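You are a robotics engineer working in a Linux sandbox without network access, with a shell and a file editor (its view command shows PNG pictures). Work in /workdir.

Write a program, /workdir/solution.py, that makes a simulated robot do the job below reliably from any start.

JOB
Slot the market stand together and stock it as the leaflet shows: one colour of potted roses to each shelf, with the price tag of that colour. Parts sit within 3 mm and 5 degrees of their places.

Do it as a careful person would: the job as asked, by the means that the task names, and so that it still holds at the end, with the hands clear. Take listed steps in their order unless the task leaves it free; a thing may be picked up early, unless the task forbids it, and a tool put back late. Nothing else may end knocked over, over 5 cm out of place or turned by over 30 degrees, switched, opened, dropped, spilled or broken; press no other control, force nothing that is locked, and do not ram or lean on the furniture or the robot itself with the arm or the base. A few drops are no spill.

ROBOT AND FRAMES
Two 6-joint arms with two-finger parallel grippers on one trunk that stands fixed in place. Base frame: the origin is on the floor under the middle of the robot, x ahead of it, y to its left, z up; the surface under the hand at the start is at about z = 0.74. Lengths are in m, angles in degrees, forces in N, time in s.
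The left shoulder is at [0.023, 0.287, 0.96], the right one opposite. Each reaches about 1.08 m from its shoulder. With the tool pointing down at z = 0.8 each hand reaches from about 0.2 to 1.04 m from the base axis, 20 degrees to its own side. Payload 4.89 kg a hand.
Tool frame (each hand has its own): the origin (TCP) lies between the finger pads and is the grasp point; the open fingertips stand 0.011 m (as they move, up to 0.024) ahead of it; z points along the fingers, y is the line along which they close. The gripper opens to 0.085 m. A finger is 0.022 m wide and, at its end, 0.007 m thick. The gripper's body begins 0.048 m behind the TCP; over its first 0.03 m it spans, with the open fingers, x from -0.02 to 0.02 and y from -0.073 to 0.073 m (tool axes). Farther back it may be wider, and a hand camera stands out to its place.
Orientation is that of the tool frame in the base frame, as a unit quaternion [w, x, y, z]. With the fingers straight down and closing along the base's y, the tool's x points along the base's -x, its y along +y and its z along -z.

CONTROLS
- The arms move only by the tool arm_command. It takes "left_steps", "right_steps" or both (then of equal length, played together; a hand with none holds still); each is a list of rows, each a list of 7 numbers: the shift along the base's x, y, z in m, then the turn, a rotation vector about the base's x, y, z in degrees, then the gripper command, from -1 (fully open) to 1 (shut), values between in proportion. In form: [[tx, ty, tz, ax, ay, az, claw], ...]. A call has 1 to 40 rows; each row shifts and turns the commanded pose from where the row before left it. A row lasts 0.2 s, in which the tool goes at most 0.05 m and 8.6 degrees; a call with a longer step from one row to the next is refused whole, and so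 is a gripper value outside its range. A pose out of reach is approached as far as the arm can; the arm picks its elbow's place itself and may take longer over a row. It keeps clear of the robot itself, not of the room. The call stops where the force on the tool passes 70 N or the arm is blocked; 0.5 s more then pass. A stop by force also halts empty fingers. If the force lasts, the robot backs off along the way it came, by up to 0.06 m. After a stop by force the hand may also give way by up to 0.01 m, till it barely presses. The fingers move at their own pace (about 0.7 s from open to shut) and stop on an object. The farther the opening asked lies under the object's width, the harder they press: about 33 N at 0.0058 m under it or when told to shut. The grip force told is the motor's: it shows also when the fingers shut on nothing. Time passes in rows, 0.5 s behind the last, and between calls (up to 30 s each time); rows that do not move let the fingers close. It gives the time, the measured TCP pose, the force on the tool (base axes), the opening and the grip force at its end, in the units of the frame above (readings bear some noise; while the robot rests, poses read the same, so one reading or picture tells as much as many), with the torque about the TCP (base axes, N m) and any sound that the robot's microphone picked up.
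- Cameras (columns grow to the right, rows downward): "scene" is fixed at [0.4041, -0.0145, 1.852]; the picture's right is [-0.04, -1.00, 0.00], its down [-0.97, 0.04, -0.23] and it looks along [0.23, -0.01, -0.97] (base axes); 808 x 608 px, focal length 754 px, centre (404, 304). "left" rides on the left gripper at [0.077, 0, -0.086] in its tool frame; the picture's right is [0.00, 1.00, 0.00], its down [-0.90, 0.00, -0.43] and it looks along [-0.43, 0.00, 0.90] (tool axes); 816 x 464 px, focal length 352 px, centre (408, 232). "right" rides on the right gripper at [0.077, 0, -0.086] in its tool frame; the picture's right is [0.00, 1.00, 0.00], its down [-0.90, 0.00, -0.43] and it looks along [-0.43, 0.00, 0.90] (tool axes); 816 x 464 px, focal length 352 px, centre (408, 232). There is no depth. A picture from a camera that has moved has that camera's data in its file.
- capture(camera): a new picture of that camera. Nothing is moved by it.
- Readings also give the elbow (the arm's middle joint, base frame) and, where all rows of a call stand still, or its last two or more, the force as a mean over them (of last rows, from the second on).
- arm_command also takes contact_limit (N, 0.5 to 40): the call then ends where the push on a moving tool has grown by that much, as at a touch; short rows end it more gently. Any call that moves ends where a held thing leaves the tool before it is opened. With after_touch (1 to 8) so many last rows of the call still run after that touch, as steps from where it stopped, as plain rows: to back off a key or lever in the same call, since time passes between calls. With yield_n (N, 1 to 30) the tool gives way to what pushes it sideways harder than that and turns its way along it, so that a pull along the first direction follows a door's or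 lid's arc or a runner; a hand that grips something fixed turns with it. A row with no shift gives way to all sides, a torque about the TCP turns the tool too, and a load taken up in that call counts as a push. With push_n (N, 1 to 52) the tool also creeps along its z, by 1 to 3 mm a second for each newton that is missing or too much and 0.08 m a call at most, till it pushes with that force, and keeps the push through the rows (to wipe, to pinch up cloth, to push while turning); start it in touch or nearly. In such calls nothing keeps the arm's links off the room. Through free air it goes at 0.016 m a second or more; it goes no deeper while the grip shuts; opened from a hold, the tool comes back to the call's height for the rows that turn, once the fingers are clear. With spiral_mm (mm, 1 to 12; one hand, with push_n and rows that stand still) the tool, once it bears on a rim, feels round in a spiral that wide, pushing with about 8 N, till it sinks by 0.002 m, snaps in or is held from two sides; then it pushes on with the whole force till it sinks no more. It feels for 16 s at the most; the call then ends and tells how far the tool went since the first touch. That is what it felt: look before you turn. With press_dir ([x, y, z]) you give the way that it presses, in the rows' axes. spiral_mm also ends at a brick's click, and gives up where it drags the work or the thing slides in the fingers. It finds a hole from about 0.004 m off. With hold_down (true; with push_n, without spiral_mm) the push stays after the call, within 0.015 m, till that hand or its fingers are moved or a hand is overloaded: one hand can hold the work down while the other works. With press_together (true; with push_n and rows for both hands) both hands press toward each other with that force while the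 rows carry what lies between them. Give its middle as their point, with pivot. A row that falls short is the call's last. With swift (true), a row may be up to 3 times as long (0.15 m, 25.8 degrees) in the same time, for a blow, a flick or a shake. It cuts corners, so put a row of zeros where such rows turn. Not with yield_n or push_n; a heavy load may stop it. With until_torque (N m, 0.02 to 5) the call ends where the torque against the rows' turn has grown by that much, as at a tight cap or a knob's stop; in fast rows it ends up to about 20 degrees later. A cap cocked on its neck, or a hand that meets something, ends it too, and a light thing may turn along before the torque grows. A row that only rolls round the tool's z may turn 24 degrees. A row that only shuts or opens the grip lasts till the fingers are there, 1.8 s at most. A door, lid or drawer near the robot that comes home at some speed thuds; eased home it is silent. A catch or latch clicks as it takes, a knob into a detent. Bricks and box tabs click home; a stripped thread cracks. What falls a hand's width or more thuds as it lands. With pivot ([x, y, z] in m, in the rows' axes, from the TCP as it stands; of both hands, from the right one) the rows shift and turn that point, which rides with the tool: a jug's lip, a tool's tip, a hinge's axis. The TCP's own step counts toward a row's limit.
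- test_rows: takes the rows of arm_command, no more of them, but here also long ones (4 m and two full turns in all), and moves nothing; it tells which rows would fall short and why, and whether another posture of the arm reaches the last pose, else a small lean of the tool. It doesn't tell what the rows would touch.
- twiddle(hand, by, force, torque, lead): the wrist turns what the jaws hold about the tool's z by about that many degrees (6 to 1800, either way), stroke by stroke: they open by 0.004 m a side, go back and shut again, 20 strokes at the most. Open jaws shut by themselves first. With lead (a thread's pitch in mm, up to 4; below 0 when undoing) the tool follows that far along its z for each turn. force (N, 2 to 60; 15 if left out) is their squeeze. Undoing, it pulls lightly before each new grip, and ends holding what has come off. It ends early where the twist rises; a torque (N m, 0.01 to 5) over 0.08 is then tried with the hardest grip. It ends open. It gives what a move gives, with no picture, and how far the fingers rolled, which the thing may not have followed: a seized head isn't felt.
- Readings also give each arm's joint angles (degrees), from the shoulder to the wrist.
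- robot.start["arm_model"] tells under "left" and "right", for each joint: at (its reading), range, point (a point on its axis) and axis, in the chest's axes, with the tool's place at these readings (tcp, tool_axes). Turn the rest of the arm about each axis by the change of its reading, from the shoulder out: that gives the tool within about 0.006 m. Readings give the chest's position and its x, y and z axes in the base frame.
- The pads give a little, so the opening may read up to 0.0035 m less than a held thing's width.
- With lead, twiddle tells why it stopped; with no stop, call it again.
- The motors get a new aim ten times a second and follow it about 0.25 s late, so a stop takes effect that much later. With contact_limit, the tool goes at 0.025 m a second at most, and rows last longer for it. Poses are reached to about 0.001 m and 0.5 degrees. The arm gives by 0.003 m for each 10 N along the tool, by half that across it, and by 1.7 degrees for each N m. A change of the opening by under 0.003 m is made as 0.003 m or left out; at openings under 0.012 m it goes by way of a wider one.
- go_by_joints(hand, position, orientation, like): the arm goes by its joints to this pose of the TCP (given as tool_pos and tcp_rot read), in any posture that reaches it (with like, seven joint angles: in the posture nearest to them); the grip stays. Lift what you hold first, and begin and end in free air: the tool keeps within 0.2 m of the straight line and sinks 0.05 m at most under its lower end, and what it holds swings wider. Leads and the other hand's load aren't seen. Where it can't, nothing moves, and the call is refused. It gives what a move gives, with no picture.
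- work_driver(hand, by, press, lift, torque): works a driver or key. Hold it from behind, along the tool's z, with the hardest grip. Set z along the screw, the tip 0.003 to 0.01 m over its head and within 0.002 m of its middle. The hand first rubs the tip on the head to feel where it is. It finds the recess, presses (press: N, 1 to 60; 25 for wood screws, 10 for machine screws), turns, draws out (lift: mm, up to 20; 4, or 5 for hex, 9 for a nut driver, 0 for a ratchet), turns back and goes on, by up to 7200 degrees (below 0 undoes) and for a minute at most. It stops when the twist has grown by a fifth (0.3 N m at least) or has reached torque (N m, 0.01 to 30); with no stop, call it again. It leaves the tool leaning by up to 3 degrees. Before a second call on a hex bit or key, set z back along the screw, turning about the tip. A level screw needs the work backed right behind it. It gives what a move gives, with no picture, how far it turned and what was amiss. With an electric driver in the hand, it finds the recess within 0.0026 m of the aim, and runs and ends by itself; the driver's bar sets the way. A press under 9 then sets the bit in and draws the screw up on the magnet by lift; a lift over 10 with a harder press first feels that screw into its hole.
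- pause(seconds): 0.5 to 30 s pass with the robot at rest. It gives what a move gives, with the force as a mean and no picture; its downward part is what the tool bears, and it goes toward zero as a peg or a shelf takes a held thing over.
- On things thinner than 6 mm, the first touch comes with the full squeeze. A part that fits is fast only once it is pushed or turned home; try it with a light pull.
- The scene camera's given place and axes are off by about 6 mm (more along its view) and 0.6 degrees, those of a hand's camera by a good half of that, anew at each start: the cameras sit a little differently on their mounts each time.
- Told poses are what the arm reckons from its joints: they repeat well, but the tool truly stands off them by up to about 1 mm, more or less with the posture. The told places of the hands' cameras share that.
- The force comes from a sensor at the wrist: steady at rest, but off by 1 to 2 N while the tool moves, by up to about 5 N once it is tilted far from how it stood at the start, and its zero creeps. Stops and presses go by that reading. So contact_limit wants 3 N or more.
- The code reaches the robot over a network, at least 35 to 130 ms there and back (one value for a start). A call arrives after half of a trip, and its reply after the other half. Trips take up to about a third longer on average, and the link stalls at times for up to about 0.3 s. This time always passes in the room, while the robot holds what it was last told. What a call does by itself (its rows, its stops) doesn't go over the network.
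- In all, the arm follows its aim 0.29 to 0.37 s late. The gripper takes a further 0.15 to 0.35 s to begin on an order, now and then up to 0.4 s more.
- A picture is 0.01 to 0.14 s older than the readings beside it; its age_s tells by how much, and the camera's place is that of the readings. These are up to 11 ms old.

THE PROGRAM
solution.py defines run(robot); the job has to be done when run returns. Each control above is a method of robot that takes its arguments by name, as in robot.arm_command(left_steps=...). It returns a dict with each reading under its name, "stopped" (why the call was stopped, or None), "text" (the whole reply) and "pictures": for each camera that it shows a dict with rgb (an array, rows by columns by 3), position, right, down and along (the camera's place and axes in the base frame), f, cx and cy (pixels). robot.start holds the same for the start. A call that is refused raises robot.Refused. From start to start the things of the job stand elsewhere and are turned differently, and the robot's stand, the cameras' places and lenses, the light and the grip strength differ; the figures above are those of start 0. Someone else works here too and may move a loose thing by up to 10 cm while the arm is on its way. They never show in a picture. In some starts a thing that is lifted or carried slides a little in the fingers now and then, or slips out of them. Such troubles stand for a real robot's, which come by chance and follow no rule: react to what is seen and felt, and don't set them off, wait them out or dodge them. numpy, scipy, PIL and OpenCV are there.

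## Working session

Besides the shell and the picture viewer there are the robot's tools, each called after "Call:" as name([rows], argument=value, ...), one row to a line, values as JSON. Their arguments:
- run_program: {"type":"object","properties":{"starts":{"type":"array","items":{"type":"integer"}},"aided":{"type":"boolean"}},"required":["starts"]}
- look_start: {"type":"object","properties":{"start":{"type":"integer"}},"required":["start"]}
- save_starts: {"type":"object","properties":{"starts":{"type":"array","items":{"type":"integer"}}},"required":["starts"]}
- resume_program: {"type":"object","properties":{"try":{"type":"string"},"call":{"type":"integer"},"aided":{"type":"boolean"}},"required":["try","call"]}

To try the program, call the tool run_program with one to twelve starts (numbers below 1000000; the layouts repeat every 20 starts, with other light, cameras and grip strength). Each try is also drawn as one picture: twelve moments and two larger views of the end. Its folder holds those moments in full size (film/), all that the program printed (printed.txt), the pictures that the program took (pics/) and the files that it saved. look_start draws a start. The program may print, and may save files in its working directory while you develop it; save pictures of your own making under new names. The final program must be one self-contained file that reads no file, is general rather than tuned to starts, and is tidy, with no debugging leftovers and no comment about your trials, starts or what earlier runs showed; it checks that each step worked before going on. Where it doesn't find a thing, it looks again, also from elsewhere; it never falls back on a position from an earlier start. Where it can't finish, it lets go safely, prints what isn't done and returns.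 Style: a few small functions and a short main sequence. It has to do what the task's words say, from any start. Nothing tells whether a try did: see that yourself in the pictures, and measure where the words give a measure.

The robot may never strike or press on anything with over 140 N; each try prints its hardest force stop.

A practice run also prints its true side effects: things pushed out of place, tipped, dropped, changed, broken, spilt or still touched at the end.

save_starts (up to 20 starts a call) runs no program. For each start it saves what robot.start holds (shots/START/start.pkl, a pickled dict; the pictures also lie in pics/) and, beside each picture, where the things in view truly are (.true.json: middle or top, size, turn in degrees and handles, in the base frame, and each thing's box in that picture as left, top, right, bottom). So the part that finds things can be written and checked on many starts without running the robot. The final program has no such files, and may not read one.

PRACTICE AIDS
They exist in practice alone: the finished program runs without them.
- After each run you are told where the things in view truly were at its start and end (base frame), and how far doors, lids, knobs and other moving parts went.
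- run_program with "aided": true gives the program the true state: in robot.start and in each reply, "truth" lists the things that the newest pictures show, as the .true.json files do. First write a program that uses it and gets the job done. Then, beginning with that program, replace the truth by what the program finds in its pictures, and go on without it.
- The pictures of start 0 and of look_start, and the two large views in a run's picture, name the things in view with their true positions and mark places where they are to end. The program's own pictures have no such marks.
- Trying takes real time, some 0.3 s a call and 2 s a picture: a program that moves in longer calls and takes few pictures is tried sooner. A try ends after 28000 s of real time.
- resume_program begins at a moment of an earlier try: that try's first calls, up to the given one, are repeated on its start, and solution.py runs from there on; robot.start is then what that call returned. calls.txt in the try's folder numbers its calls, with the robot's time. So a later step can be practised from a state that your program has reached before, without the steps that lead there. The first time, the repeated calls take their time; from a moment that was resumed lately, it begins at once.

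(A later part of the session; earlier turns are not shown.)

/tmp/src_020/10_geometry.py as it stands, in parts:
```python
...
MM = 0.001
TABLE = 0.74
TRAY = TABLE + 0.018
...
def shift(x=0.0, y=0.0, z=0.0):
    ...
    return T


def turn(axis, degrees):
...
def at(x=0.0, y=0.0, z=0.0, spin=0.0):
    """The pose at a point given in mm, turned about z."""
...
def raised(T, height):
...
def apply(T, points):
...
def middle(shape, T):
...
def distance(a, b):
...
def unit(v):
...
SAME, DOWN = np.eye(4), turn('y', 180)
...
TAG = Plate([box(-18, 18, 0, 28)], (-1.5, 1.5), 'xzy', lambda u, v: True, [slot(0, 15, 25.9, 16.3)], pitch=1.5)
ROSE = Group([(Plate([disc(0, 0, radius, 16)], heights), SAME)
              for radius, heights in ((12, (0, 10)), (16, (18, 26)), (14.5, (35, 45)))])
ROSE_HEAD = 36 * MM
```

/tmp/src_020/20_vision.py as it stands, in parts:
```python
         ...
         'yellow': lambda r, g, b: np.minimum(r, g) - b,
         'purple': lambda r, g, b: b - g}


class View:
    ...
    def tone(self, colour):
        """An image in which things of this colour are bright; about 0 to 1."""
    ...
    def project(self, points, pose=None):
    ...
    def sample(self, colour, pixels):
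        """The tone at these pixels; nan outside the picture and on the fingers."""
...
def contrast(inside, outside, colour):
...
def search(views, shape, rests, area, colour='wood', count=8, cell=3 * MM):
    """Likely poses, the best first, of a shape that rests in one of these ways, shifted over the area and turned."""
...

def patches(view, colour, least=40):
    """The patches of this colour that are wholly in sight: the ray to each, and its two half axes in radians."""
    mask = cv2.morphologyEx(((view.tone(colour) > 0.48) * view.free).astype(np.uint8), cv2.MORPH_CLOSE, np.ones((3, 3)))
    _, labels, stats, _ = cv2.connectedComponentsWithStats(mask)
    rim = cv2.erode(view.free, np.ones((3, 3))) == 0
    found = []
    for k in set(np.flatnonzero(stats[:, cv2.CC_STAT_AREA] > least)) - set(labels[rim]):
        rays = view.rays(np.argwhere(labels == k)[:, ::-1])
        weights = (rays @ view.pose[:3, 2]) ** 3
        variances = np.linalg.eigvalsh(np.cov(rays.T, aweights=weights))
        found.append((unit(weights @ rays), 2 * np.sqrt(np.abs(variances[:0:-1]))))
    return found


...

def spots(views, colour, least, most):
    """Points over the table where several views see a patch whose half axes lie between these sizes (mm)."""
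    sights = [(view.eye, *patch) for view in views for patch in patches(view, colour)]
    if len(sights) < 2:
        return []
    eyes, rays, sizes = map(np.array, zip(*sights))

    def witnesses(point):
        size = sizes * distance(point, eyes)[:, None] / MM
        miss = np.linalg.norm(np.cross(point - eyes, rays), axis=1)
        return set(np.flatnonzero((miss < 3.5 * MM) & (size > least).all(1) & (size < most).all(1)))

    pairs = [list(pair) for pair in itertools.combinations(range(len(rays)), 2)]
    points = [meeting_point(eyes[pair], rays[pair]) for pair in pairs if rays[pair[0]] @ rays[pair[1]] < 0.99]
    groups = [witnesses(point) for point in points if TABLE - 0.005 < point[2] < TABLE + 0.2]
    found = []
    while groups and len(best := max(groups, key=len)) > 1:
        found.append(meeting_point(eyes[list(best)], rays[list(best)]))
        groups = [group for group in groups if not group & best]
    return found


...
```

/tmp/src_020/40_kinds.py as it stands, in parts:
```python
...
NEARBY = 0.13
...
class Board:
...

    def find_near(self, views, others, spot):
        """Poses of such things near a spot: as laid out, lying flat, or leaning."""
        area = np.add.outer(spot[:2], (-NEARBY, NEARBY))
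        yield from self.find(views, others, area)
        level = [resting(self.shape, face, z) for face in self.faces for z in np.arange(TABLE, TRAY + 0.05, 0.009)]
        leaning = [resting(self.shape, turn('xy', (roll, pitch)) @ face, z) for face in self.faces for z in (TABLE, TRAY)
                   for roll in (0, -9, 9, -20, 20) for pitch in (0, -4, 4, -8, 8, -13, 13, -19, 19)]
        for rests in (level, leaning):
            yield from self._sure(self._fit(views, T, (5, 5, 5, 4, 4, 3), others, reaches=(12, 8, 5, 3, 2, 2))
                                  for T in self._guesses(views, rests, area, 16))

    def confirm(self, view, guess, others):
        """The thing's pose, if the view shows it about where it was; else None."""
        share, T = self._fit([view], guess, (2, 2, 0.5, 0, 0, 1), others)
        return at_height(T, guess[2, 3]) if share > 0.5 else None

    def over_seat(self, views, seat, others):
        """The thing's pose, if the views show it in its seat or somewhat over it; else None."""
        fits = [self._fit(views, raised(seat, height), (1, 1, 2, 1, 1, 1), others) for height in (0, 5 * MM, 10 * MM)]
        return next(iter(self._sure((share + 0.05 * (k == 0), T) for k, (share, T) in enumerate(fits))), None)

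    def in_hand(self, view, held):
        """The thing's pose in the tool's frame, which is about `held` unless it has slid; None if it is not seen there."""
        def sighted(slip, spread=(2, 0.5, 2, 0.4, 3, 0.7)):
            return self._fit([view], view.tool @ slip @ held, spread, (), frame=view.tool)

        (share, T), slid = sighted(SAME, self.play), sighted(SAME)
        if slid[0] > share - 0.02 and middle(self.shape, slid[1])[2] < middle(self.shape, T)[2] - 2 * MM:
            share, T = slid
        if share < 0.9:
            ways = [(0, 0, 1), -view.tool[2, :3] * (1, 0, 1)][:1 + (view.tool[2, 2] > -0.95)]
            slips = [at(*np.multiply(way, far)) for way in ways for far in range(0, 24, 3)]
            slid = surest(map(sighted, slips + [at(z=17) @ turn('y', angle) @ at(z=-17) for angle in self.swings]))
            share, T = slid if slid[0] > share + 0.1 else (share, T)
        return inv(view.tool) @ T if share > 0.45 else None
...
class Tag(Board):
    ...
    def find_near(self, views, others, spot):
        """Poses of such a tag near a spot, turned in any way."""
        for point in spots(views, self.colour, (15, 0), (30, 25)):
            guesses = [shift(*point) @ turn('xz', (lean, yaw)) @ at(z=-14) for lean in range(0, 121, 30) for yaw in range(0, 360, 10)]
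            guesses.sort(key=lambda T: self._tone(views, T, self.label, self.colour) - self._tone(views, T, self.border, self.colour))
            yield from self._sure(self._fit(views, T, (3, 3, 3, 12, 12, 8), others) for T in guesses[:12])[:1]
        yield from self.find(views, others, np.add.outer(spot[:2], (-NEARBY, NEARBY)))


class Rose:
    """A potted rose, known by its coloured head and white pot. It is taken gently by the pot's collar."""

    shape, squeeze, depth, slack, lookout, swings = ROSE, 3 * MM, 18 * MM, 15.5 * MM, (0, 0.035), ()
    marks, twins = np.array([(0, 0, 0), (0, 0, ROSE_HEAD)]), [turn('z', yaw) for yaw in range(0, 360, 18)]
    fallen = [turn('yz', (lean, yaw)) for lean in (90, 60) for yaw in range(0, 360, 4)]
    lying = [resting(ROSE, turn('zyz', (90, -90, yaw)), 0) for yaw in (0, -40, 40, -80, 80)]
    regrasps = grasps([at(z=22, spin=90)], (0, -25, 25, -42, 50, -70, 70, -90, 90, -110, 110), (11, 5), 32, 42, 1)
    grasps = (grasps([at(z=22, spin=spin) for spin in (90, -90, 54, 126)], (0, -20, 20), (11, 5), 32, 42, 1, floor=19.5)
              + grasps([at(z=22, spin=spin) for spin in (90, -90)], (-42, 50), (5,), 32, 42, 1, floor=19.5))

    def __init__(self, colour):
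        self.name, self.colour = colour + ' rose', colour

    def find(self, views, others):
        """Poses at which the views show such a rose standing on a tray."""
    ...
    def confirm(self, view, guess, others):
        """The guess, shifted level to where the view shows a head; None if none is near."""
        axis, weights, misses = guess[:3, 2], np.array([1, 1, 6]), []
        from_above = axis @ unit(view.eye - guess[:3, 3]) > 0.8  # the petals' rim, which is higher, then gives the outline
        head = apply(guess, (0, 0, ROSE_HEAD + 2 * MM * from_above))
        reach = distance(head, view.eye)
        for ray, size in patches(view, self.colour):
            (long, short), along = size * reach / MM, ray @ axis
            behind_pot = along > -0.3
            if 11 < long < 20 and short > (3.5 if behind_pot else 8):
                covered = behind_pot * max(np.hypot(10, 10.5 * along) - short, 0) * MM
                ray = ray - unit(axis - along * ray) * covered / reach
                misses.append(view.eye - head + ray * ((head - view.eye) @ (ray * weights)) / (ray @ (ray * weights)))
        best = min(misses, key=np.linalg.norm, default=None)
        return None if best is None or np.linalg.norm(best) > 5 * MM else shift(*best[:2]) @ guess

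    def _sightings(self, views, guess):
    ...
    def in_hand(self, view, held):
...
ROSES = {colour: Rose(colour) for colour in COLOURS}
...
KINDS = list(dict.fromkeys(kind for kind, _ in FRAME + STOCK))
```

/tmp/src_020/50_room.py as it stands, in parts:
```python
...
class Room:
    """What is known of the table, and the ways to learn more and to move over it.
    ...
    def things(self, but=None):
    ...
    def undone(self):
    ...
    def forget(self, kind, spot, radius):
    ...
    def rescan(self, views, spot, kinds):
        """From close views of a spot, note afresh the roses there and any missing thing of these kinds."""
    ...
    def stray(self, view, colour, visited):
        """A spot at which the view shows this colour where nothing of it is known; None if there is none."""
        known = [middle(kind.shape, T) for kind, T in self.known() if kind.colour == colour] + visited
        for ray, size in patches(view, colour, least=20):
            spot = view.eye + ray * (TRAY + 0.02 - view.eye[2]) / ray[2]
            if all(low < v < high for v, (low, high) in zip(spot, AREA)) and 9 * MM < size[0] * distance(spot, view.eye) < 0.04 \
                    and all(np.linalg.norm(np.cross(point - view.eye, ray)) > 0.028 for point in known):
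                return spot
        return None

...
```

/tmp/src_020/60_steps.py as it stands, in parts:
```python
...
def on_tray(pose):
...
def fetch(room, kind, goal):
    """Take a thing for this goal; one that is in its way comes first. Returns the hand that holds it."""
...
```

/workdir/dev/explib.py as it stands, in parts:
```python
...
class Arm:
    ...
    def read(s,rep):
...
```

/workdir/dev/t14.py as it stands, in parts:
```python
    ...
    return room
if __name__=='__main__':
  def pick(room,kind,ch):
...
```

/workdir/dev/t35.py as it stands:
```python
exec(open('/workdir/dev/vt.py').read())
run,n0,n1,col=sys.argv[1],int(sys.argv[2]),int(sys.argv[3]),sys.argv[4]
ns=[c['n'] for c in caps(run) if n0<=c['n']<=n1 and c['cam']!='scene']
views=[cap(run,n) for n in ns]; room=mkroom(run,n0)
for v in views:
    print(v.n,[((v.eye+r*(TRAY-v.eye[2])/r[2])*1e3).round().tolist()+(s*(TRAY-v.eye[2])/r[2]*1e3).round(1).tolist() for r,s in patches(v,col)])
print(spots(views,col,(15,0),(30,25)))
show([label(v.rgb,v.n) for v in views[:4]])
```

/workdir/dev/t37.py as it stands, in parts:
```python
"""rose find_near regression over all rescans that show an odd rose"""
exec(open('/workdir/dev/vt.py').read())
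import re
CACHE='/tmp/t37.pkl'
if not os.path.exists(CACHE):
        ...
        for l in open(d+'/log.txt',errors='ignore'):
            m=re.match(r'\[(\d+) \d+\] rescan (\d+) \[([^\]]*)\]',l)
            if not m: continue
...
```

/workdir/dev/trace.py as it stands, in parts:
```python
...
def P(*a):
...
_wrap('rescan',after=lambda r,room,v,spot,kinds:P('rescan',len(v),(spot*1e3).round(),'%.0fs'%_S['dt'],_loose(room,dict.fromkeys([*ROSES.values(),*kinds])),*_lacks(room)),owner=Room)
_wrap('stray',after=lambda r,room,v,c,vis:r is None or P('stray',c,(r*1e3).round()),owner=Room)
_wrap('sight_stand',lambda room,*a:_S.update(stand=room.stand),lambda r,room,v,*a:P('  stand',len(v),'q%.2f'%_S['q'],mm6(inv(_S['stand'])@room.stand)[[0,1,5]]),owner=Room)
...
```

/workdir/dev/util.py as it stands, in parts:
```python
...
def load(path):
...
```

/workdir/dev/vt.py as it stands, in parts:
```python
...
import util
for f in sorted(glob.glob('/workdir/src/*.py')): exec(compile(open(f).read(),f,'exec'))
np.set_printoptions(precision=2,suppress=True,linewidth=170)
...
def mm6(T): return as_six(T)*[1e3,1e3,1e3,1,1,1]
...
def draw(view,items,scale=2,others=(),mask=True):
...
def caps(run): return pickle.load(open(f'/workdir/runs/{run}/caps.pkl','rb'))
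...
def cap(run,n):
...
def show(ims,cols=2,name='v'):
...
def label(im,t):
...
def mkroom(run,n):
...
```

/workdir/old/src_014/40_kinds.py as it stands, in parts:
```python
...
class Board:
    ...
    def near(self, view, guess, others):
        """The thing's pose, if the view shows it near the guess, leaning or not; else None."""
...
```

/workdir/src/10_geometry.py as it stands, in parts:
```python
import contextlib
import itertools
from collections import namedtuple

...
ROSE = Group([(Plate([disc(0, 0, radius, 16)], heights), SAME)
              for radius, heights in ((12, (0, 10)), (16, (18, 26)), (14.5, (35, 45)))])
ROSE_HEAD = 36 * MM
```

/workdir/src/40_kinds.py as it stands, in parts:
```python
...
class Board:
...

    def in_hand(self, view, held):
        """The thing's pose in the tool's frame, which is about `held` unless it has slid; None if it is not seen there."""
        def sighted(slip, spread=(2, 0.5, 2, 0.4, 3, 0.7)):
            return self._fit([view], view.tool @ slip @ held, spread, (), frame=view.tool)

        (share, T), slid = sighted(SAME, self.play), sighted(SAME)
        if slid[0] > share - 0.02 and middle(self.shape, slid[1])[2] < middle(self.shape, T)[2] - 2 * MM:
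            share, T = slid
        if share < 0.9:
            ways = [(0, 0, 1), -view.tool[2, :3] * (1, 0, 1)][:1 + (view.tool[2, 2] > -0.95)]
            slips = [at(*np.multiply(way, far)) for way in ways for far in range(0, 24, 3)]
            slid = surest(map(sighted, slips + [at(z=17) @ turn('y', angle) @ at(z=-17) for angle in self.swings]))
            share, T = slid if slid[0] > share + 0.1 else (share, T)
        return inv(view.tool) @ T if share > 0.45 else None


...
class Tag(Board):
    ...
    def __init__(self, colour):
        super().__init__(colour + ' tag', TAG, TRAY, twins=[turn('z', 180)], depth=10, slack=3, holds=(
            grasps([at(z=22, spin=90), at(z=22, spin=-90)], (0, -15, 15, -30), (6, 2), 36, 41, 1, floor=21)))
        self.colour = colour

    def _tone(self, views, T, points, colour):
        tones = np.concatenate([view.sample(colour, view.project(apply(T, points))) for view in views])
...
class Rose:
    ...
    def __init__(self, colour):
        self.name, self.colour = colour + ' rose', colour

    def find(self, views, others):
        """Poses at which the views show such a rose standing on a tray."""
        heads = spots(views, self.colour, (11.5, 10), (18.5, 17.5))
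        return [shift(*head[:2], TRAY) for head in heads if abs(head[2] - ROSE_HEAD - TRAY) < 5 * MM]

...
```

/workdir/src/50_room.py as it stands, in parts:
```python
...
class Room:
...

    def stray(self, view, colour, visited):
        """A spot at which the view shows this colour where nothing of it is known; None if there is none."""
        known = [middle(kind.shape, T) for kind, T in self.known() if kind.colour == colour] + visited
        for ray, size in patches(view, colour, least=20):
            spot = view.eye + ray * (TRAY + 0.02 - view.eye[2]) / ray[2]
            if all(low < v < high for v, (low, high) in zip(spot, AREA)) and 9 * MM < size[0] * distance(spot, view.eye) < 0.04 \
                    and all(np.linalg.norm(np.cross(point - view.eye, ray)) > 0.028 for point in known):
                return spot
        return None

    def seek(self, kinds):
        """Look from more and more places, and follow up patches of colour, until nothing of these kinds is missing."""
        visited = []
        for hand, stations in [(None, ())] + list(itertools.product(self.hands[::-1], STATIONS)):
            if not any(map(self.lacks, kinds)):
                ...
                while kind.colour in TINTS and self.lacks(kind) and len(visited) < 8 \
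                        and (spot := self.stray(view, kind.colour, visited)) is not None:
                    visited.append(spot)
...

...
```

```bash
cd /workdir; python3 dev/t35.py 020_start12 297 306 red; python3 dev/t35.py 017_start21 36 44 yellow; cp dev/v.png dev/v1.png;  python3 dev/t35.py 020_start12 315 324 red; python3 - <<'E'
import cv2,numpy as np
a=cv2.imread('/workdir/dev/v.png'); b=cv2.imread('/workdir/dev/v1.png')
cv2.imwrite('/workdir/dev/v.png',cv2.resize(np.vstack([a,b]),None,fx=.7,fy=.7,interpolation=cv2.INTER_AREA))
E
```

```text
298 [[697.0, -209.0, 758.0, 14.9, 4.7], [882.0, -261.0, 758.0, 17.6, 16.2]]
300 [[900.0, -398.0, 758.0, 25.3, 18.0], [857.0, -358.0, 758.0, 18.9, 16.9], [701.0, -218.0, 758.0, 15.5, 6.1]]
302 [[870.0, -247.0, 758.0, 18.5, 17.6], [713.0, -221.0, 758.0, 14.8, 4.9]]
304 [[693.0, -207.0, 758.0, 16.1, 6.8], [923.0, -264.0, 758.0, 18.5, 15.1]]
306 [[701.0, -195.0, 758.0, 15.0, 4.2], [842.0, -392.0, 758.0, 17.9, 16.0], [895.0, -408.0, 758.0, 23.7, 12.8]]
[array([ 0.85, -0.26,  0.79]), array([ 0.71, -0.21,  0.74]), array([ 0.88, -0.39,  0.77]), array([ 0.81, -0.35,  0.79])]
38 [[772.0, -291.0, 758.0, 17.7, 17.6], [871.0, -232.0, 758.0, 24.5, 3.1], [917.0, -407.0, 758.0, 16.0, 7.0], [915.0, -383.0, 758.0, 13.3, 3.5]]
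40 [[896.0, -381.0, 758.0, 17.5, 17.2]]
42 [[798.0, -285.0, 758.0, 18.5, 17.5], [880.0, -231.0, 758.0, 25.0, 14.4], [948.0, -384.0, 758.0, 14.3, 5.4], [951.0, -409.0, 758.0, 14.2, 4.7]]
44 [[769.0, -309.0, 758.0, 18.0, 17.6], [869.0, -238.0, 758.0, 22.8, 1.8], [915.0, -411.0, 758.0, 17.6, 11.7]]
[array([ 0.77, -0.31,  0.8 ]), array([ 0.87, -0.24,  0.77]), array([ 0.91, -0.41,  0.77])]
316 [[696.0, -205.0, 758.0, 16.0, 5.2], [885.0, -264.0, 758.0, 17.3, 16.1]]
318 [[699.0, -215.0, 758.0, 16.1, 6.2]]
320 [[873.0, -251.0, 758.0, 18.7, 17.4], [711.0, -220.0, 758.0, 14.4, 4.4]]
322 [[692.0, -204.0, 758.0, 16.0, 6.8], [928.0, -269.0, 758.0, 18.4, 15.0]]
324 [[701.0, -194.0, 758.0, 15.9, 5.2], [845.0, -396.0, 758.0, 17.8, 15.7], [896.0, -409.0, 758.0, 23.3, 13.1]]
[array([ 0.85, -0.26,  0.79]), array([ 0.71, -0.21,  0.74]), array([ 0.71, -0.2 ,  0.74])]
```

View /workdir/dev/v.png

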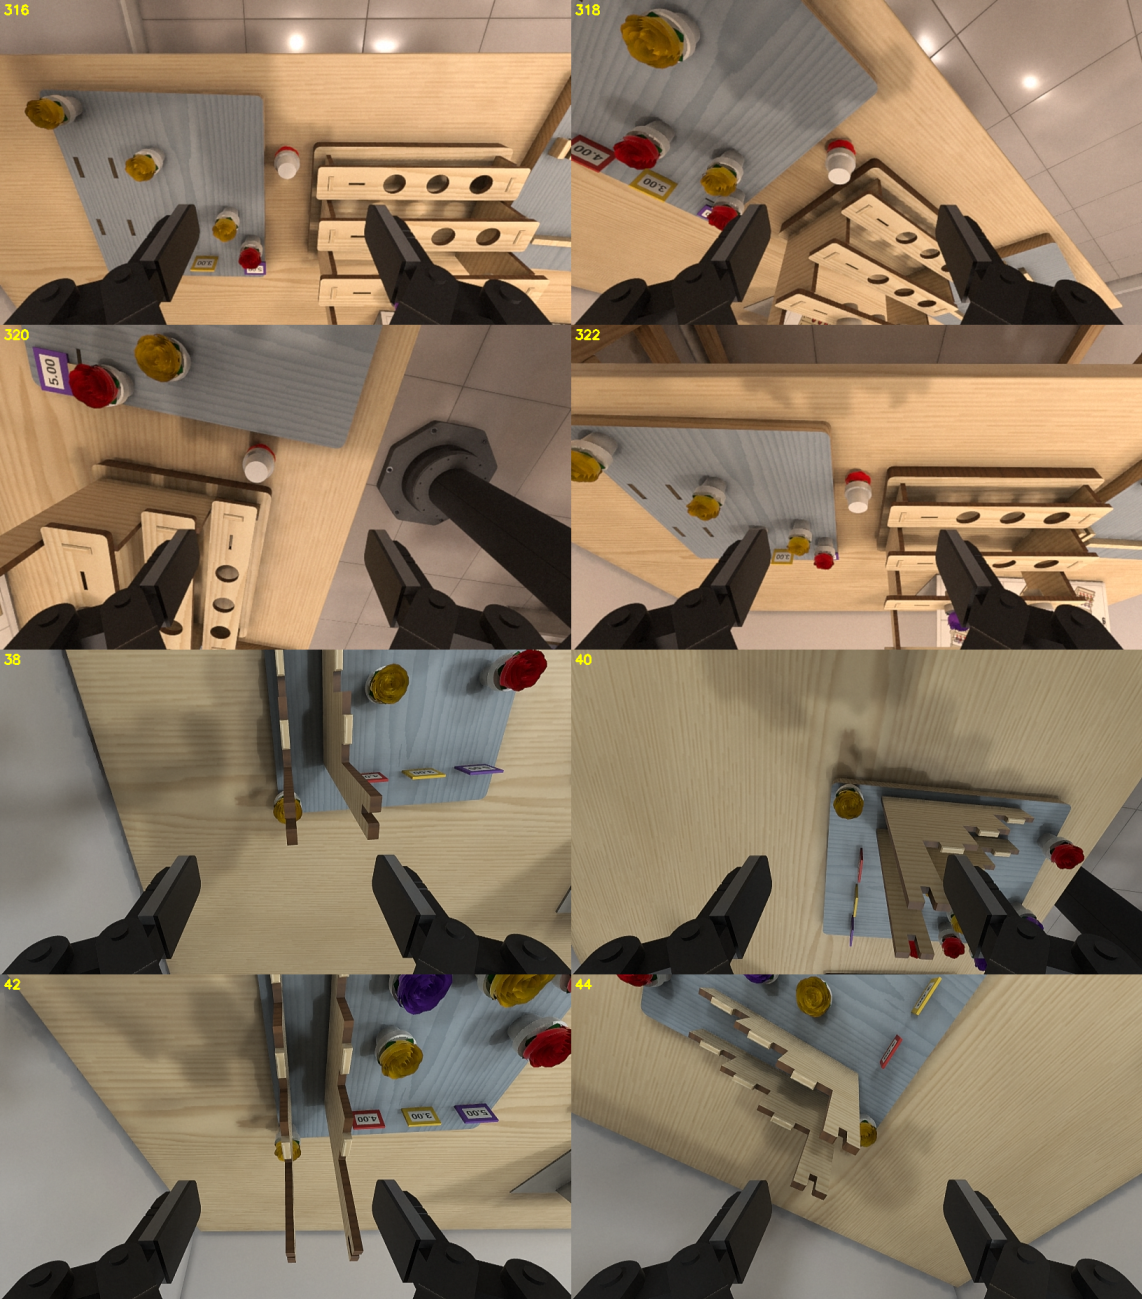

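```bash
cd /workdir; python3 - <<'E'
def sub(p,old,new):
    s=open(p).read(); assert s.count(old)==1,(p,old,s.count(old)); open(p,'w').write(s.replace(old,new))
V,K,R='src/20_vision.py','src/40_kinds.py','src/50_room.py'
sub(V,"""def patches(view, colour, least=40):
    \"\"\"The patches of this colour that are wholly in sight: the ray to each, and its two half axes in radians.\"\"\"
    mask = cv2.morphologyEx(((view.tone(colour) > 0.48) * view.free).astype(np.uint8), cv2.MORPH_CLOSE, np.ones((3, 3)))
""","""def patches(view, colour, least=40, faint=False):
    \"\"\"The patches of this colour that are wholly in sight: the ray to each, and its two half axes in radians.\"\"\"
    mask = (view.tone(colour) > (FAINT[colour] if faint else 0.48)) * view.free
    mask = cv2.morphologyEx(mask, cv2.MORPH_CLOSE, np.ones((3, 3)))
""")
sub(V,"""         'purple': lambda r, g, b: b - g}
""","""         'purple': lambda r, g, b: b - g}
FAINT = {'red': 0.38, 'yellow': 0.38, 'purple': 0.22}  # the tags are paler than the roses
""")
sub(V,"def spots(views, colour, least, most):","def spots(views, colour, least, most, faint=False):")
sub(V,"for patch in patches(view, colour)]","for patch in patches(view, colour, faint=faint)]")
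sub(V,"if TABLE - 0.005 < point[2]","if TABLE - 0.01 < point[2]")
sub(K,"for point in spots(views, self.colour, (15, 0), (30, 25)):","for point in spots(views, self.colour, (15, 0), (30, 25), faint=True):")
sub(R,"for ray, size in patches(view, colour, least=20):","for ray, size in patches(view, colour, least=20, faint=True):")

sub(K,"""    fallen = [turn('yz', (lean, yaw)) for lean in (90, 60) for yaw in range(0, 360, 4)]
""","""    upright, upside_down = shift(z=-ROSE_HEAD), at(z=48) @ DOWN  # as seen from where the rays to its colour meet
    fallen = [upside_down] + [turn('yz', (lean, yaw)) @ shift(z=-ROSE_HEAD) for lean in (90, 60) for yaw in range(0, 360, 4)]
""")
sub(K,"(0, -25, 25, -42, 50, -70, 70, -90, 90, -110, 110)","(0, -25, 25, -42, 50, -70, 70, -90, 90, -110, 110, -135, 135, -160, 160)")
s=open(K).read()
a=s.index('''    def find_near(self, views, others, spot):
        """Poses of such roses near''')
b=s.index('''    def confirm(self, view, guess, others):
        """The guess, shifted level''')
s=s[:a]+'''    def find_near(self, views, others, spot):
        """Poses of such roses near a spot: standing, leaning, lying or upside down."""
        tags = [middle(TAG, T) for shape, T in others if shape is TAG]
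        for head in spots(views, self.colour, (11.5, 3.5), (18.5, 17.5)):
            if distance(head[:2], spot[:2]) < NEARBY and all(distance(head, tag) > 0.015 for tag in tags):
                T = shift(*head) @ self._attitude(views, head)
                gap = min(apply(T, self.shape.points)[:, 2].min() - (TABLE, TRAY), key=abs)
                seen = self._sightings(views, raised(T, -gap) if abs(gap) < 9 * MM else T)
                if len(seen) > 1 and gap > -9 * MM:
                    yield np.median(seen, axis=0)

    def _attitude(self, views, head):
        """The way of having fallen in which the pot stands out bright in the views; upright if it does in none."""
        if abs(head[2] - ROSE_HEAD - TRAY) < 4 * MM:
            return self.upright
        origins, axes, scores = head + np.array(self.fallen)[:, :3, 3], np.array(self.fallen)[:, :3, 2], []
        for view in views:
            span = np.linspace(-50, 50, 51) * MM * view.f / distance(head, view.eye)
            pixels = view.project(head) + np.array(list(itertools.product(span, span)))
            white = view.sample('white', pixels)
            rays, white = view.rays(pixels[~np.isnan(white)]), white[~np.isnan(white)]
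            to_head, to_collar, to_pot = (
                np.linalg.norm(np.cross((origins + height * axes - view.eye)[:, None], rays), axis=2) / MM
                for height in (ROSE_HEAD, 22 * MM, 10 * MM))
            beyond = np.minimum(to_collar - 15, to_pot - 12)
            inside = (beyond < 0) & ((to_head > 17) | (axes @ rays.T > 0.3))
            around = (beyond > 3) & (beyond < 9) & (to_head > 20)
            if len(white) > 1600:
                pot, ground = inside @ white / (inside.sum(1) + 5), (around @ white ** 2 / (around.sum(1) + 1)) ** 0.5
                scores.append(contrast(pot, ground, 'white'))
        score = np.mean(scores or [0 * axes[:, 0]], axis=0)
        return self.fallen[score.argmax()] if score.max() > 0.32 or head[2] < TABLE + 0.026 else self.upright

'''+s[b:]
open(K,'w').write(s)
E
python3 dev/t37.py 0 > /tmp/a.txt & python3 dev/t37.py 1 > /tmp/b.txt; wait; sort /tmp/a.txt /tmp/b.txt
```

```text
0155 283 p t90/90 e1.0 
01621 44  MISS [([0.898, -0.397, 0.782], 0)]
01622 54 y t90/90 e1.0 
01624 62 y t90/90 e0.8 
01631 42 r t90/90 e0.8 
01633 52 y t90/90 e0.5 
01635 42 y t90/90 e1.1 
01637 42 p t90/90 e1.3 
01638 40 p t90/90 e0.6 
01713 52 y t90/90 e0.6 
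01721 44  MISS [([0.898, -0.397, 0.782], 0)]
01737 42 p t90/90 e1.4 
01738 40 p t90/90 e0.5 
02012 1086 r t180/180 e3.6 
02012 306 r t180/180 e4.2 
02012 324 r t180/180 e3.8 | r t180/180 e4.0 
02012 360  MISS [([0.712, -0.205, 0.764], 180)]
02018 44 p t90/90 e2.8 
02041 340 y t60/90 e6.1 
02041 367 y t90/90 e2.2 
02042 164 p t90/90 e1.9 
02042 351 y t180/180 e3.6 
02042 54 y t90/90 e0.9 
02044 60 y t90/90 e1.1 
02051 44 r t90/90 e0.8 
02051 461 y t90/90 e1.5 
02055 42 y t90/90 e1.9 
02057 42 p t90/90 e1.3 
```

```bash
cd /workdir; cat > dev/t38.py <<'E'
"""offset of the colour patch from the head's centre for fallen roses"""
exec(open('/workdir/dev/vt.py').read())
rows=[]
for run,ns,spot,tr in pickle.load(open('/tmp/t37.pkl','rb')):
    odd=[t for t in tr if t['tilt']>80 and distance(t['centre'][:2],spot[:2])<.12]
    if not odd: continue
    views=[cap(run,n) for n in ns]; room=mkroom(run,ns[-1])
    for rose in ROSES.values():
        for T in rose.find_near(views,room.things(),spot):
            t=min(odd,key=lambda t:distance(t['centre'],apply(T,(0,0,.024))))
            if distance(t['centre'],apply(T,(0,0,.024)))>.012: continue
            axis=unit(T[:3,2]*(1,1,0)) if t['tilt']<100 else np.array([0,0,-1.])
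            head=np.array(t['centre'])+.012*axis
            for v in views:
                for ray,size in patches(v,rose.colour):
                    reach=distance(head,v.eye); off=(v.eye+ray*reach-head)/MM
                    if np.linalg.norm(off)<18:
                        along=ray@axis; u=unit(axis-along*ray); rows.append((along,*(size*reach/MM),off@u,np.linalg.norm(off-(off@u)*u)))
rows=np.array(sorted(set(rows))); pickle.dump(rows,open('/tmp/t38.pkl','wb'))
for lo in np.arange(-1,1,.2):
    r=rows[(rows[:,0]>=lo)&(rows[:,0]<lo+.2)]
    if len(r):
        cov=(r[:,0]>-.3)*np.maximum(np.hypot(10,10.5*r[:,0])-r[:,2],0)
        print('%.1f n%d'%(lo,len(r)),r.mean(0).round(1),'sd off %.1f'%r[:,3].std(),'model %.1f resid sd %.1f'%(cov.mean(),(r[:,3]-cov).std()))
print(rows[rows[:,0]>.6].round(1))
E
python3 dev/t38.py
```

```text
-0.8 n6 [-0.7 15.1 14.5 -0.1  0.6] sd off 0.7 model 0.0 resid sd 0.7
-0.6 n11 [-0.4 15.  12.7  0.   0.4] sd off 0.5 model 0.0 resid sd 0.5
-0.4 n16 [-0.3 14.9 11.7  0.3  0.4] sd off 0.5 model 0.0 resid sd 0.5
-0.2 n21 [-0.1 14.3 10.1  0.4  0.6] sd off 0.7 model 0.2 resid sd 0.6
-0.0 n10 [ 0.1 15.3  9.6  1.   0.9] sd off 0.6 model 0.4 resid sd 0.4
0.2 n14 [ 0.3 15.1  8.1  3.5  0.9] sd off 0.9 model 2.4 resid sd 0.7
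0.4 n5 [ 0.5 15.6  7.2  5.3  1.3] sd off 0.9 model 4.1 resid sd 0.7
0.6 n12 [ 0.7 15.4  6.   8.6  1.2] sd off 0.9 model 6.4 resid sd 1.3
0.8 n13 [ 0.9 15.9  5.2 11.9  0.6] sd off 1.1 model 8.6 resid sd 0.2
[[ 0.6 15.   6.9  7.4  0.9]
 [ 0.7 15.7  6.9  7.4  1.4]
 [ 0.7 17.   7.3  8.7  0.7]
 [ 0.7 16.4  6.5  8.8  0.2]
 [ 0.7 15.7  6.4  9.2  0.5]
 [ 0.7 17.2  7.2  9.   0.2]
 [ 0.7 17.3  7.1  8.9  0.4]
 [ 0.7 15.7  5.9  8.   1.5]
 [ 0.7 14.9  5.7  7.9  6.6]
 [ 0.7 13.1  3.9  8.5  0.4]
 [ 0.7 12.9  4.2  8.5  0.7]
 [ 0.8 13.8  4.3 10.7  0.4]
 [ 0.8 16.4  6.4 10.1  0.2]
 [ 0.8 16.6  6.2  9.9  0.2]
 [ 0.8 17.   6.5 10.   0.2]
 [ 0.9 14.9  4.6 11.9  0.9]
 [ 0.9 16.6  5.4 11.9  0.3]
 [ 0.9 16.   5.4 12.   0.5]
 [ 0.9 16.6  5.4 12.2  0.3]
 [ 0.9 15.4  5.1 12.3  0.9]
 [ 0.9 15.5  4.9 12.9  0.7]
 [ 0.9 15.4  5.  12.7  0.3]
 [ 0.9 15.7  4.4 12.9  0.6]
 [ 1.  15.   4.6 12.9  1.3]
 [ 1.  15.1  3.9 13.3  0.9]]
```

```bash
cd /workdir; cat > dev/ed.py <<'E'
def sub(p,old,new):
    s=open(p).read(); assert s.count(old)==1,(p,old,s.count(old)); open(p,'w').write(s.replace(old,new))
G,V,H,K,R,S=['/workdir/src/'+n for n in ('10_geometry.py','20_vision.py','30_hand.py','40_kinds.py','50_room.py','60_steps.py')]
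E
python3 - <<'E'
exec(open('/workdir/dev/ed.py').read())
sub(K,"np.hypot(10, 10.5 * along)","np.hypot(10.3, 15 * along)")
sub(K,"score = np.mean(scores or [0 * axes[:, 0]], axis=0)\n","score = np.mean(scores or [0 * axes[:, 0]], axis=0) - 0.05 * (axes[:, 2] > 0.1)\n")
sub(K,"if score.max() > 0.32 or","if score.max() > 0.3 or")
E
python3 dev/t37.py 0 > /tmp/a.txt & python3 dev/t37.py 1 > /tmp/b.txt; wait; sort /tmp/a.txt /tmp/b.txt | tr '\n' ';'; python3 dev/t35.py 020_start12 350 360 red
```

```text
0155 283 p t90/90 e1.0 ;01621 44  MISS [([0.898, -0.397, 0.782], 0)];01622 54 y t90/90 e1.0 ;01624 62 y t90/90 e0.8 ;01631 42 r t90/90 e0.8 ;01633 52 y t90/90 e0.6 ;01635 42 y t90/90 e0.9 ;01637 42 p t90/90 e1.4 ;01638 40 p t90/90 e0.9 ;01713 52 y t90/90 e0.6 ;01721 44  MISS [([0.898, -0.397, 0.782], 0)];01737 42 p t90/90 e1.2 ;01738 40 p t90/90 e1.0 ;02012 1086 r t180/180 e3.1 ;02012 306  MISS [([0.712, -0.205, 0.764], 180)];02012 324  MISS [([0.712, -0.205, 0.764], 180)];02012 360  MISS [([0.712, -0.205, 0.764], 180)];02018 44 p t90/90 e1.6 ;02041 340 y t60/90 e6.1 ;02041 367 y t90/90 e1.8 ;02042 164 p t90/90 e1.1 ;02042 351 y t180/180 e3.2 ;02042 54 y t90/90 e0.8 ;02044 60 y t90/90 e1.1 ;02051 44 r t90/90 e0.8 ;02051 461 y t90/90 e0.5 ;02055 42 y t90/90 e1.8 ;02057 42 p t90/90 e1.3 ;352 [[697.0, -200.0, 758.0, 15.5, 4.2], [884.0, -270.0, 758.0, 17.3, 16.0]]
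354 [[698.0, -213.0, 758.0, 16.4, 5.9], [900.0, -254.0, 758.0, 18.9, 16.0]]
356 [[710.0, -221.0, 758.0, 6.0, 1.1]]
358 [[693.0, -201.0, 758.0, 15.8, 6.8], [927.0, -277.0, 758.0, 18.4, 14.9]]
360 [[704.0, -191.0, 758.0, 16.7, 5.7], [885.0, -289.0, 758.0, 17.8, 15.9], [844.0, -403.0, 758.0, 17.8, 15.4]]
[array([ 0.85, -0.26,  0.79]), array([ 0.7 , -0.2 ,  0.75])]
```

```bash
cd /workdir; cat > dev/t39.py <<'E'
exec(open('/workdir/dev/vt.py').read())
import inspect
src=open('/workdir/src/40_kinds.py').read()
src=src.replace("        return self.fallen[score.argmax()]","        print('   scores: upside %.2f lying %.2f leaning %.2f'%(score[0],score[1:91].max(),score[91:].max()+.05))\n        return self.fallen[score.argmax()]").replace("np.linalg.norm(best) > 5 * MM","np.linalg.norm(best) > 12 * MM")
exec(src)
for run,ns,spot,tr in pickle.load(open('/tmp/t37.pkl','rb')):
    odd=[t for t in tr if t['tilt']>80 and distance(t['centre'][:2],spot[:2])<.12]
    if not odd or run[:3]!='020' or run[9:] not in ('12','41','42'): continue
    views=[cap(run,n) for n in ns]
    for rose in ROSES.values():
        for head in spots(views,rose.colour,(11.5,3.5),(18.5,17.5)):
            if distance(head,odd[0]['centre'])<.04:
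                print(run,ns[-1],(head*1e3).round(),odd[0]['centre'])
                T=shift(*head)@rose._attitude(views,head)
                for z in (TABLE,TRAY):
                    U=raised(T,z-apply(T,ROSE.points)[:,2].min())
                    print('    ',z,[((apply(S,(0,0,.024))-odd[0]['centre'])[:2]*1e3).round().astype(int).tolist() for S in rose._sightings(views,U)])
E
python3 dev/t39.py
```

```text
020_start12 306 [ 706. -208.  742.] [0.712, -0.205, 0.764]
   scores: upside 0.08 lying -0.08 leaning -0.09
     0.74 [[1, 0], [1, 1], [1, 1], [0, 0], [1, -1]]
     0.758 [[-5, -2], [-7, -9], [1, -6], [-15, -2], [-3, 3]]
020_start12 324 [ 707. -206.  738.] [0.712, -0.205, 0.764]
   scores: upside 0.12 lying -0.08 leaning -0.06
     0.74 [[1, 0], [1, 1], [1, 1], [0, 1], [1, -1]]
     0.758 [[-6, 0], [-9, -7], [1, -4], [-16, 1], [-5, 5]]
020_start12 324 [ 707. -202.  743.] [0.712, -0.205, 0.764]
   scores: upside 0.39 lying -0.06 leaning -0.02
     0.74 [[1, 0], [1, 1], [1, 1], [0, 1], [1, -1]]
     0.758 [[-6, 0], [-9, -7], [1, -4], [-16, 1], [-5, 5]]
020_start12 360 [ 699. -201.  753.] [0.712, -0.205, 0.764]
   scores: upside 0.18 lying 0.13 leaning 0.00
     0.74 []
     0.758 [[-5, 2], [-8, -4], [-16, 4], [-4, 8]]
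020_start12 1086 [ 713. -207.  736.] [0.712, -0.205, 0.764]
   scores: upside 0.31 lying -0.08 leaning -0.09
     0.74 [[1, 0], [1, 1], [0, 1], [1, 0], [0, -2]]
     0.758 [[-5, -1], [-7, -8], [1, -6], [-3, 2]]
020_start41 340 [ 830. -235.  786.] [0.827, -0.246, 0.774]
   scores: upside -0.05 lying 0.46 leaning 0.53
     0.74 [[9, 4], [11, 5], [9, 1]]
     0.758 [[-2, -1], [-2, -5], [-9, -1], [-1, 2]]
020_start41 367 [ 834. -235.  777.] [0.827, -0.246, 0.774]
   scores: upside -0.22 lying 0.52 leaning 0.35
     0.74 [[10, 1], [1, 8], [7, -8]]
     0.758 [[2, 0], [2, 0], [1, 0], [2, -1], [1, -2]]
020_start42 54 [ 498. -332.  755.] [0.51, -0.333, 0.756]
   scores: upside -0.16 lying 0.45 leaning -0.02
     0.74 [[-1, 0], [0, 0], [0, 1], [-1, 1], [0, 1]]
     0.758 [[-7, 1], [-8, -8], [2, -5], [-5, 8]]
020_start42 164 [ 617. -149.  780.] [0.61, -0.162, 0.774]
   scores: upside -0.21 lying 0.56 leaning 0.51
     0.74 [[9, 4], [1, 10], [7, -2]]
     0.758 [[-1, 1], [-2, 1], [0, 1], [-1, 1], [-1, 2]]
020_start42 351 [1034. -360.  741.] [1.037, -0.361, 0.764]
   scores: upside 0.41 lying 0.04 leaning -0.01
     0.74 [[2, 1], [1, 0], [1, -1]]
     0.758 [[-8, 1], [-15, 1], [-8, 12]]
```

```bash
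cd /workdir; python3 - <<'E'
exec(open('/workdir/dev/ed.py').read())
sub(K,"""    upright, upside_down = shift(z=-ROSE_HEAD), at(z=48) @ DOWN  # as seen from where the rays to its colour meet
    fallen = [upside_down] + [turn('yz', (lean, yaw)) @ shift(z=-ROSE_HEAD) for lean in (90, 60) for yaw in range(0, 360, 4)]
""","""    fallen = [DOWN] + [turn('yz', (lean, yaw)) for lean in (90, 60) for yaw in range(0, 360, 5)]
""")
s=open(K).read()
a=s.index('''    def find_near(self, views, others, spot):
        """Poses of such roses near''')
b=s.index('''    def in_hand(self, view, held):
        return held''')
s=s[:a]+'''    def find_near(self, views, others, spot):
        """Poses of such roses near a spot. One counts as fallen if it is low or its pot stands out; else as upright."""
        tags = [middle(TAG, T) for shape, T in others if shape is TAG]
        for head in spots(views, self.colour, (11.5, 3.5), (18.5, 17.5)):
            if distance(head[:2], spot[:2]) < NEARBY and all(distance(head, tag) > 0.015 for tag in tags):
                doubt, T = self._settle(views, head, SAME)
                if doubt > 1 or abs(T[2, 3] - TRAY) > MM:
                    doubts, poses = zip(*(self._settle(views, head, attitude) for attitude in self.fallen))
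                    merits = self._pot_contrast(views, head, np.array(poses)) - 0.2 * np.array(doubts)
                    if merits.max() > 0.2 - 0.2 * doubt or head[2] < TABLE + 0.026:
                        doubt, T = doubts[merits.argmax()], poses[merits.argmax()]
                if doubt < 2.5:
                    yield T

    def _settle(self, views, head, attitude):
        """For a rose turned thus near where its colour is seen, the views' disagreement (mm) and the pose.

        It may rest on the table or on a tray, or else be held up by something at the height where it is seen.
        """
        T, options = shift(*head) @ attitude @ shift(z=-ROSE_HEAD), [(9.0, SAME)]
        low = apply(T, self.shape.points)[:, 2].min()
        for z, doubt in ((TABLE, 0), (TRAY, 0), (max(low, TABLE), 0.6)):
            seen = self._sightings(views, raised(T, z - low), 14 * MM)
            if len(seen) > 1:
                pose = np.median(seen, axis=0)
                scatter = np.minimum(distance(np.array(seen)[:, :3, 3], pose[:3, 3]) / MM, 4)
                options.append((doubt + (scatter.sum() + 2) / len(seen) + 0.5 * (0.1 < pose[2, 2] < 0.9), pose))
        return min(options, key=lambda pair: pair[0])

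    def _pot_contrast(self, views, spot, poses):
        """For each of these poses near a spot, how much whiter the views are at the pot than round it."""
        origins, axes, contrasts = poses[:, :3, 3], poses[:, :3, 2], []
        for view in views:
            span = np.linspace(-55, 55, 51) * MM * view.f / distance(spot, view.eye)
            pixels = view.project(spot) + np.array(list(itertools.product(span, span)))
            white = view.sample('white', pixels)
            rays, white = view.rays(pixels[~np.isnan(white)]), white[~np.isnan(white)]
            to_head, to_collar, to_pot = (
                np.linalg.norm(np.cross((origins + height * axes - view.eye)[:, None], rays), axis=2) / MM
                for height in (ROSE_HEAD, 22 * MM, 10 * MM))
            beyond = np.minimum(to_collar - 15, to_pot - 12)
            inside = (beyond < 0) & ((to_head > 17) | (axes @ rays.T > 0.3))
            around = (beyond > 3) & (beyond < 9) & (to_head > 20)
            if len(white) > 1600:
                pot, ground = inside @ white / (inside.sum(1) + 5), (around @ white ** 2 / (around.sum(1) + 1)) ** 0.5
                contrasts.append(contrast(pot, ground, 'white'))
        return np.mean(contrasts or [np.zeros(len(poses))], axis=0)

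    def confirm(self, view, guess, others, within=5 * MM):
        """The guess, shifted level to where the view shows a head; None if none is near."""
        axis, weights, misses = guess[:3, 2], np.array([1, 1, 6]), []
        from_above = axis @ unit(view.eye - guess[:3, 3]) > 0.8  # the petals' rim, which is higher, then gives the outline
        head = apply(guess, (0, 0, ROSE_HEAD + 2 * MM * from_above))
        reach = distance(head, view.eye)
        for ray, size in patches(view, self.colour):
            (long, short), along = size * reach / MM, ray @ axis
            behind_pot = along > -0.3
            if 11 < long < 20 and short > (3.5 if behind_pot else 8):
                covered = behind_pot * max(np.hypot(10.3, 15 * along) - short, 0) * MM
                ray = ray - unit(axis - along * ray) * covered / reach
                misses.append(view.eye - head + ray * ((head - view.eye) @ (ray * weights)) / (ray @ (ray * weights)))
        best = min(misses, key=np.linalg.norm, default=None)
        return None if best is None or np.linalg.norm(best) > within else shift(*best[:2]) @ guess

    def _sightings(self, views, guess, within):
        return [T for T in (self.confirm(view, guess, (), within) for view in views) if T is not None]

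    def over_seat(self, views, seat, others):
        """The rose's pose, if the views show its head about where it is due; else None."""
        seen = self._sightings(views, seat, 5 * MM)
        return np.median(seen, axis=0) if seen else None

'''+s[b:]
open(K,'w').write(s)
sub(V,"def patches(view, colour, least=40, faint=False):","@functools.lru_cache(32)\ndef patches(view, colour, least=40, faint=False):")
sub(G,"import contextlib\n","import contextlib\nimport functools\n")
E
grep -n "eye" src/20_vision.py | head -5
time (python3 dev/t37.py 0 > /tmp/a.txt & python3 dev/t37.py 1 > /tmp/b.txt; wait); sort /tmp/a.txt /tmp/b.txt
```

```text
72:    def eye(self):
98:        return unit(self.eye - points)[..., 2]
116:        return np.mean(shown * view.steepness(points) / distance(view.eye, points))
124:    eye = apply(inv(T), view.eye)
125:    facing = np.einsum('nfk,nk->nf', shape.normals, unit(eye - shape.points)) > 0.02
0155 283 p t90/90 e1.2 
01621 44  MISS [([0.898, -0.397, 0.782], 0)]
01622 54 y t90/90 e1.0 
01624 62 y t90/90 e0.9 
01631 42 r t90/90 e0.6 
01633 52 y t90/90 e0.9 
01635 42 y t90/90 e0.6 
01637 42 p t90/90 e0.5 
01638 40 p t90/90 e1.0 
01713 52 y t90/90 e0.6 
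01721 44  MISS [([0.898, -0.397, 0.782], 0)]
01737 42 p t90/90 e1.2 
01738 40 p t90/90 e1.1 
02012 1086 r t180/180 e3.1 
02012 306 r t180/180 e3.1 
02012 324 r t180/180 e3.2 | r t180/180 e3.2 
02012 360  MISS [([0.712, -0.205, 0.764], 180)]
02018 44 p t90/90 e1.8 
02041 340 y t90/90 e3.6 
02041 367 y t90/90 e1.8 
02042 164 p t90/90 e0.5 
02042 351 y t180/180 e3.2 
02042 54 y t90/90 e0.8 
02044 60 y t90/90 e1.1 
02051 44 r t90/90 e0.6 
02051 461 y t90/90 e0.4 
02055 42 y t90/90 e1.2 
02057 42 p t90/90 e1.3 
real	0m30.995s
user	1m0.424s
sys	0m0.689s
```

```bash
cd /workdir; python3 - <<'E'
exec(open('/workdir/dev/ed.py').read())
sub(G,"((12, (0, 10)), (16, (18, 26)), (14.5, (35, 45)))","((12, (0, 10)), (16, (18, 26)), (14.5, (35, 45)), (6, (45, 48)))")
sub(V,"FAINT = {'red': 0.38, 'yellow': 0.38, 'purple': 0.22}  # the tags are paler than the roses\n","")
sub(V,"""def patches(view, colour, least=40, faint=False):
    \"\"\"The patches of this colour that are wholly in sight: the ray to each, and its two half axes in radians.\"\"\"
    mask = (view.tone(colour) > (FAINT[colour] if faint else 0.48)) * view.free
    mask = cv2.morphologyEx(mask, cv2.MORPH_CLOSE, np.ones((3, 3)))
""","""def patches(view, colour, tint, least=40):
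    \"\"\"The patches with at least this tint that are wholly in sight: the ray to each, and its two half axes in radians.\"\"\"
    mask = cv2.morphologyEx((view.tone(colour) > tint) * view.free, cv2.MORPH_CLOSE, np.ones((3, 3)))
""")
sub(V,"def spots(views, colour, least, most, faint=False):","def spots(views, colour, tint, least, most):")
sub(V,"patches(view, colour, faint=faint)]","patches(view, colour, tint)]")
sub(K,"spots(views, self.colour, (15, 0), (30, 25), faint=True)","spots(views, self.colour, self.tint, (15, 0), (30, 25))")
sub(K,"        self.colour = colour\n\n    def _tone","        self.colour, self.tint = colour, 0.22 if colour == 'purple' else 0.38\n\n    def _tone")
sub(K,"self.name, self.colour = colour + ' rose', colour","self.name, self.colour, self.tint = colour + ' rose', colour, 0.48")
sub(K,"spots(views, self.colour, (11.5, 10), (18.5, 17.5))","spots(views, self.colour, self.tint, (11.5, 10), (18.5, 17.5))")
sub(K,"spots(views, self.colour, (11.5, 3.5), (18.5, 17.5))","spots(views, self.colour, self.tint, (11.5, 3.5), (18.5, 17.5))")
sub(K,"in patches(view, self.colour):","in patches(view, self.colour, self.tint):")
sub(R,"""    def stray(self, view, colour, visited):
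        \"\"\"A spot at which the view shows this colour where nothing of it is known; None if there is none.\"\"\"
        known = [middle(kind.shape, T) for kind, T in self.known() if kind.colour == colour] + visited
        for ray, size in patches(view, colour, least=20, faint=True):
""","""    def stray(self, view, kind, visited):
        \"\"\"A spot at which the view shows this kind's colour where nothing of it is known; None if there is none.\"\"\"
        known = [middle(other.shape, T) for other, T in self.known() if other.colour == kind.colour] + visited
        for ray, size in patches(view, kind.colour, kind.tint, least=20):
""")
sub(R,"self.stray(view, kind.colour, visited)","self.stray(view, kind, visited)")
sub('/workdir/dev/trace.py',"P('stray',c,","P('stray',c.name,")
E
cat > dev/t40.py <<'E'
"""t40.py RUN n colour|side|shelf|sign [spot mm]: find_near on the scan that ends at call n, then the plan"""
exec(open('/workdir/dev/vt.py').read())
import re
def scan(run,n):
    for l in open(f'/workdir/runs/{run}/log.txt',errors='ignore'):
        m=re.match(r'\[(\d+) \d+\] rescan (\d+) \[([^\]]*)\]',l)
        if m and int(m[1])>=n:
            n=int(m[1]); cs=[c for c in caps(run) if c['n']<=n and c['cam']!='scene'][-int(m[2]):]
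            return [cap(run,c['n']) for c in cs],np.array(m[3].split(),float)/1e3
def dry(room,kind,goal):
    global pick,lay_down
    out=[]
    def pick(room,kind,ch):
        room.forget(kind,middle(kind.shape,ch.pose),MM); ch.hand.load=kind
        out.append('%s %.1f grasp %s tool %s'%(ch.hand.name,ch.cost,mm6(ch.grasp.pose@DOWN).round(),mm6(ch.pose@ch.twin@ch.grasp.pose@DOWN).round())); return ch.hand
    def lay_down(room,hand,goal): room.loose[hand.load].append(goal); hand.load=None; out.append('-> %s'%mm6(goal).round())
    Room.seek=lambda *a:None
    t=time.time()
    try: fetch(room,kind,goal)
    except Trouble as e: out.append(str(e))
    print('\n'.join('     '+o for o in out),'%.0fs'%(time.time()-t))
if __name__=='__main__':
  ims=[]
  for arg in sys.argv[1:]:
    run,n,name=arg.split(':'); run=run.replace('_','_start'); kind={k.name:k for k in KINDS}[name.replace('-',' ')]
    views,spot=scan(run,int(n)); room=mkroom(run,int(n))
    held=[T for T in room.loose[kind]]
    l=[x for x in open(f'/workdir/runs/{run}/log.txt',errors='ignore') if ' plan ' in x and int(x[1:].split()[0])<=int(n) and ' at [' in x][-1]
    p=np.array(re.search(r' at \[([^\]]*)\]',l)[1].split(),float)[:3]/1e3
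    room.loose[kind]=[T for T in held if distance(T[:3,3],p)>.01]
    t=time.time(); k0=len(room.loose[kind]); room.rescan(views,spot,[kind]); found=room.loose[kind][k0:] if kind.shape is not ROSE else [T for T in room.loose[kind] if not on_tray(T)]
    print(arg,[mm6(T).round() for T in found],'%.0fs'%(time.time()-t))
    ims+=[cv2.resize(label(draw(v,[(kind.shape,T) for T in found],1,mask=False),arg)[30:400,150:700],None,fx=1,fy=1) for v in views[:3]]
    if found:
        room.loose[kind]=found
        place=[T for k,T in room.undone() if k is kind][0]; dry(room,kind,room.stand@place)
  show(ims,3)
E
python3 dev/t40.py 020_12:130:purple-tag 020_51:242:purple-tag 020_18:221:red-tag 017_3:252:yellow-tag
```

```text
020_12:130:purple-tag [array([ 892., -257.,  759.,   70.,   69.,   68.])] 3s
     it is out of reach 7s
020_51:242:purple-tag [array([ 816., -261.,  740.,   53.,    0.,    1.])] 2s
     it is out of reach 7s
020_18:221:red-tag [array([ 818., -363.,  768.,   -0.,    0.,  -90.])] 3s
     right 2.5 grasp [ 0.  0. 39.  0. -0. 90.] tool [ 818. -363.  807.   -0.    0.   -0.] 0s
017_3:252:yellow-tag [] 1s
```

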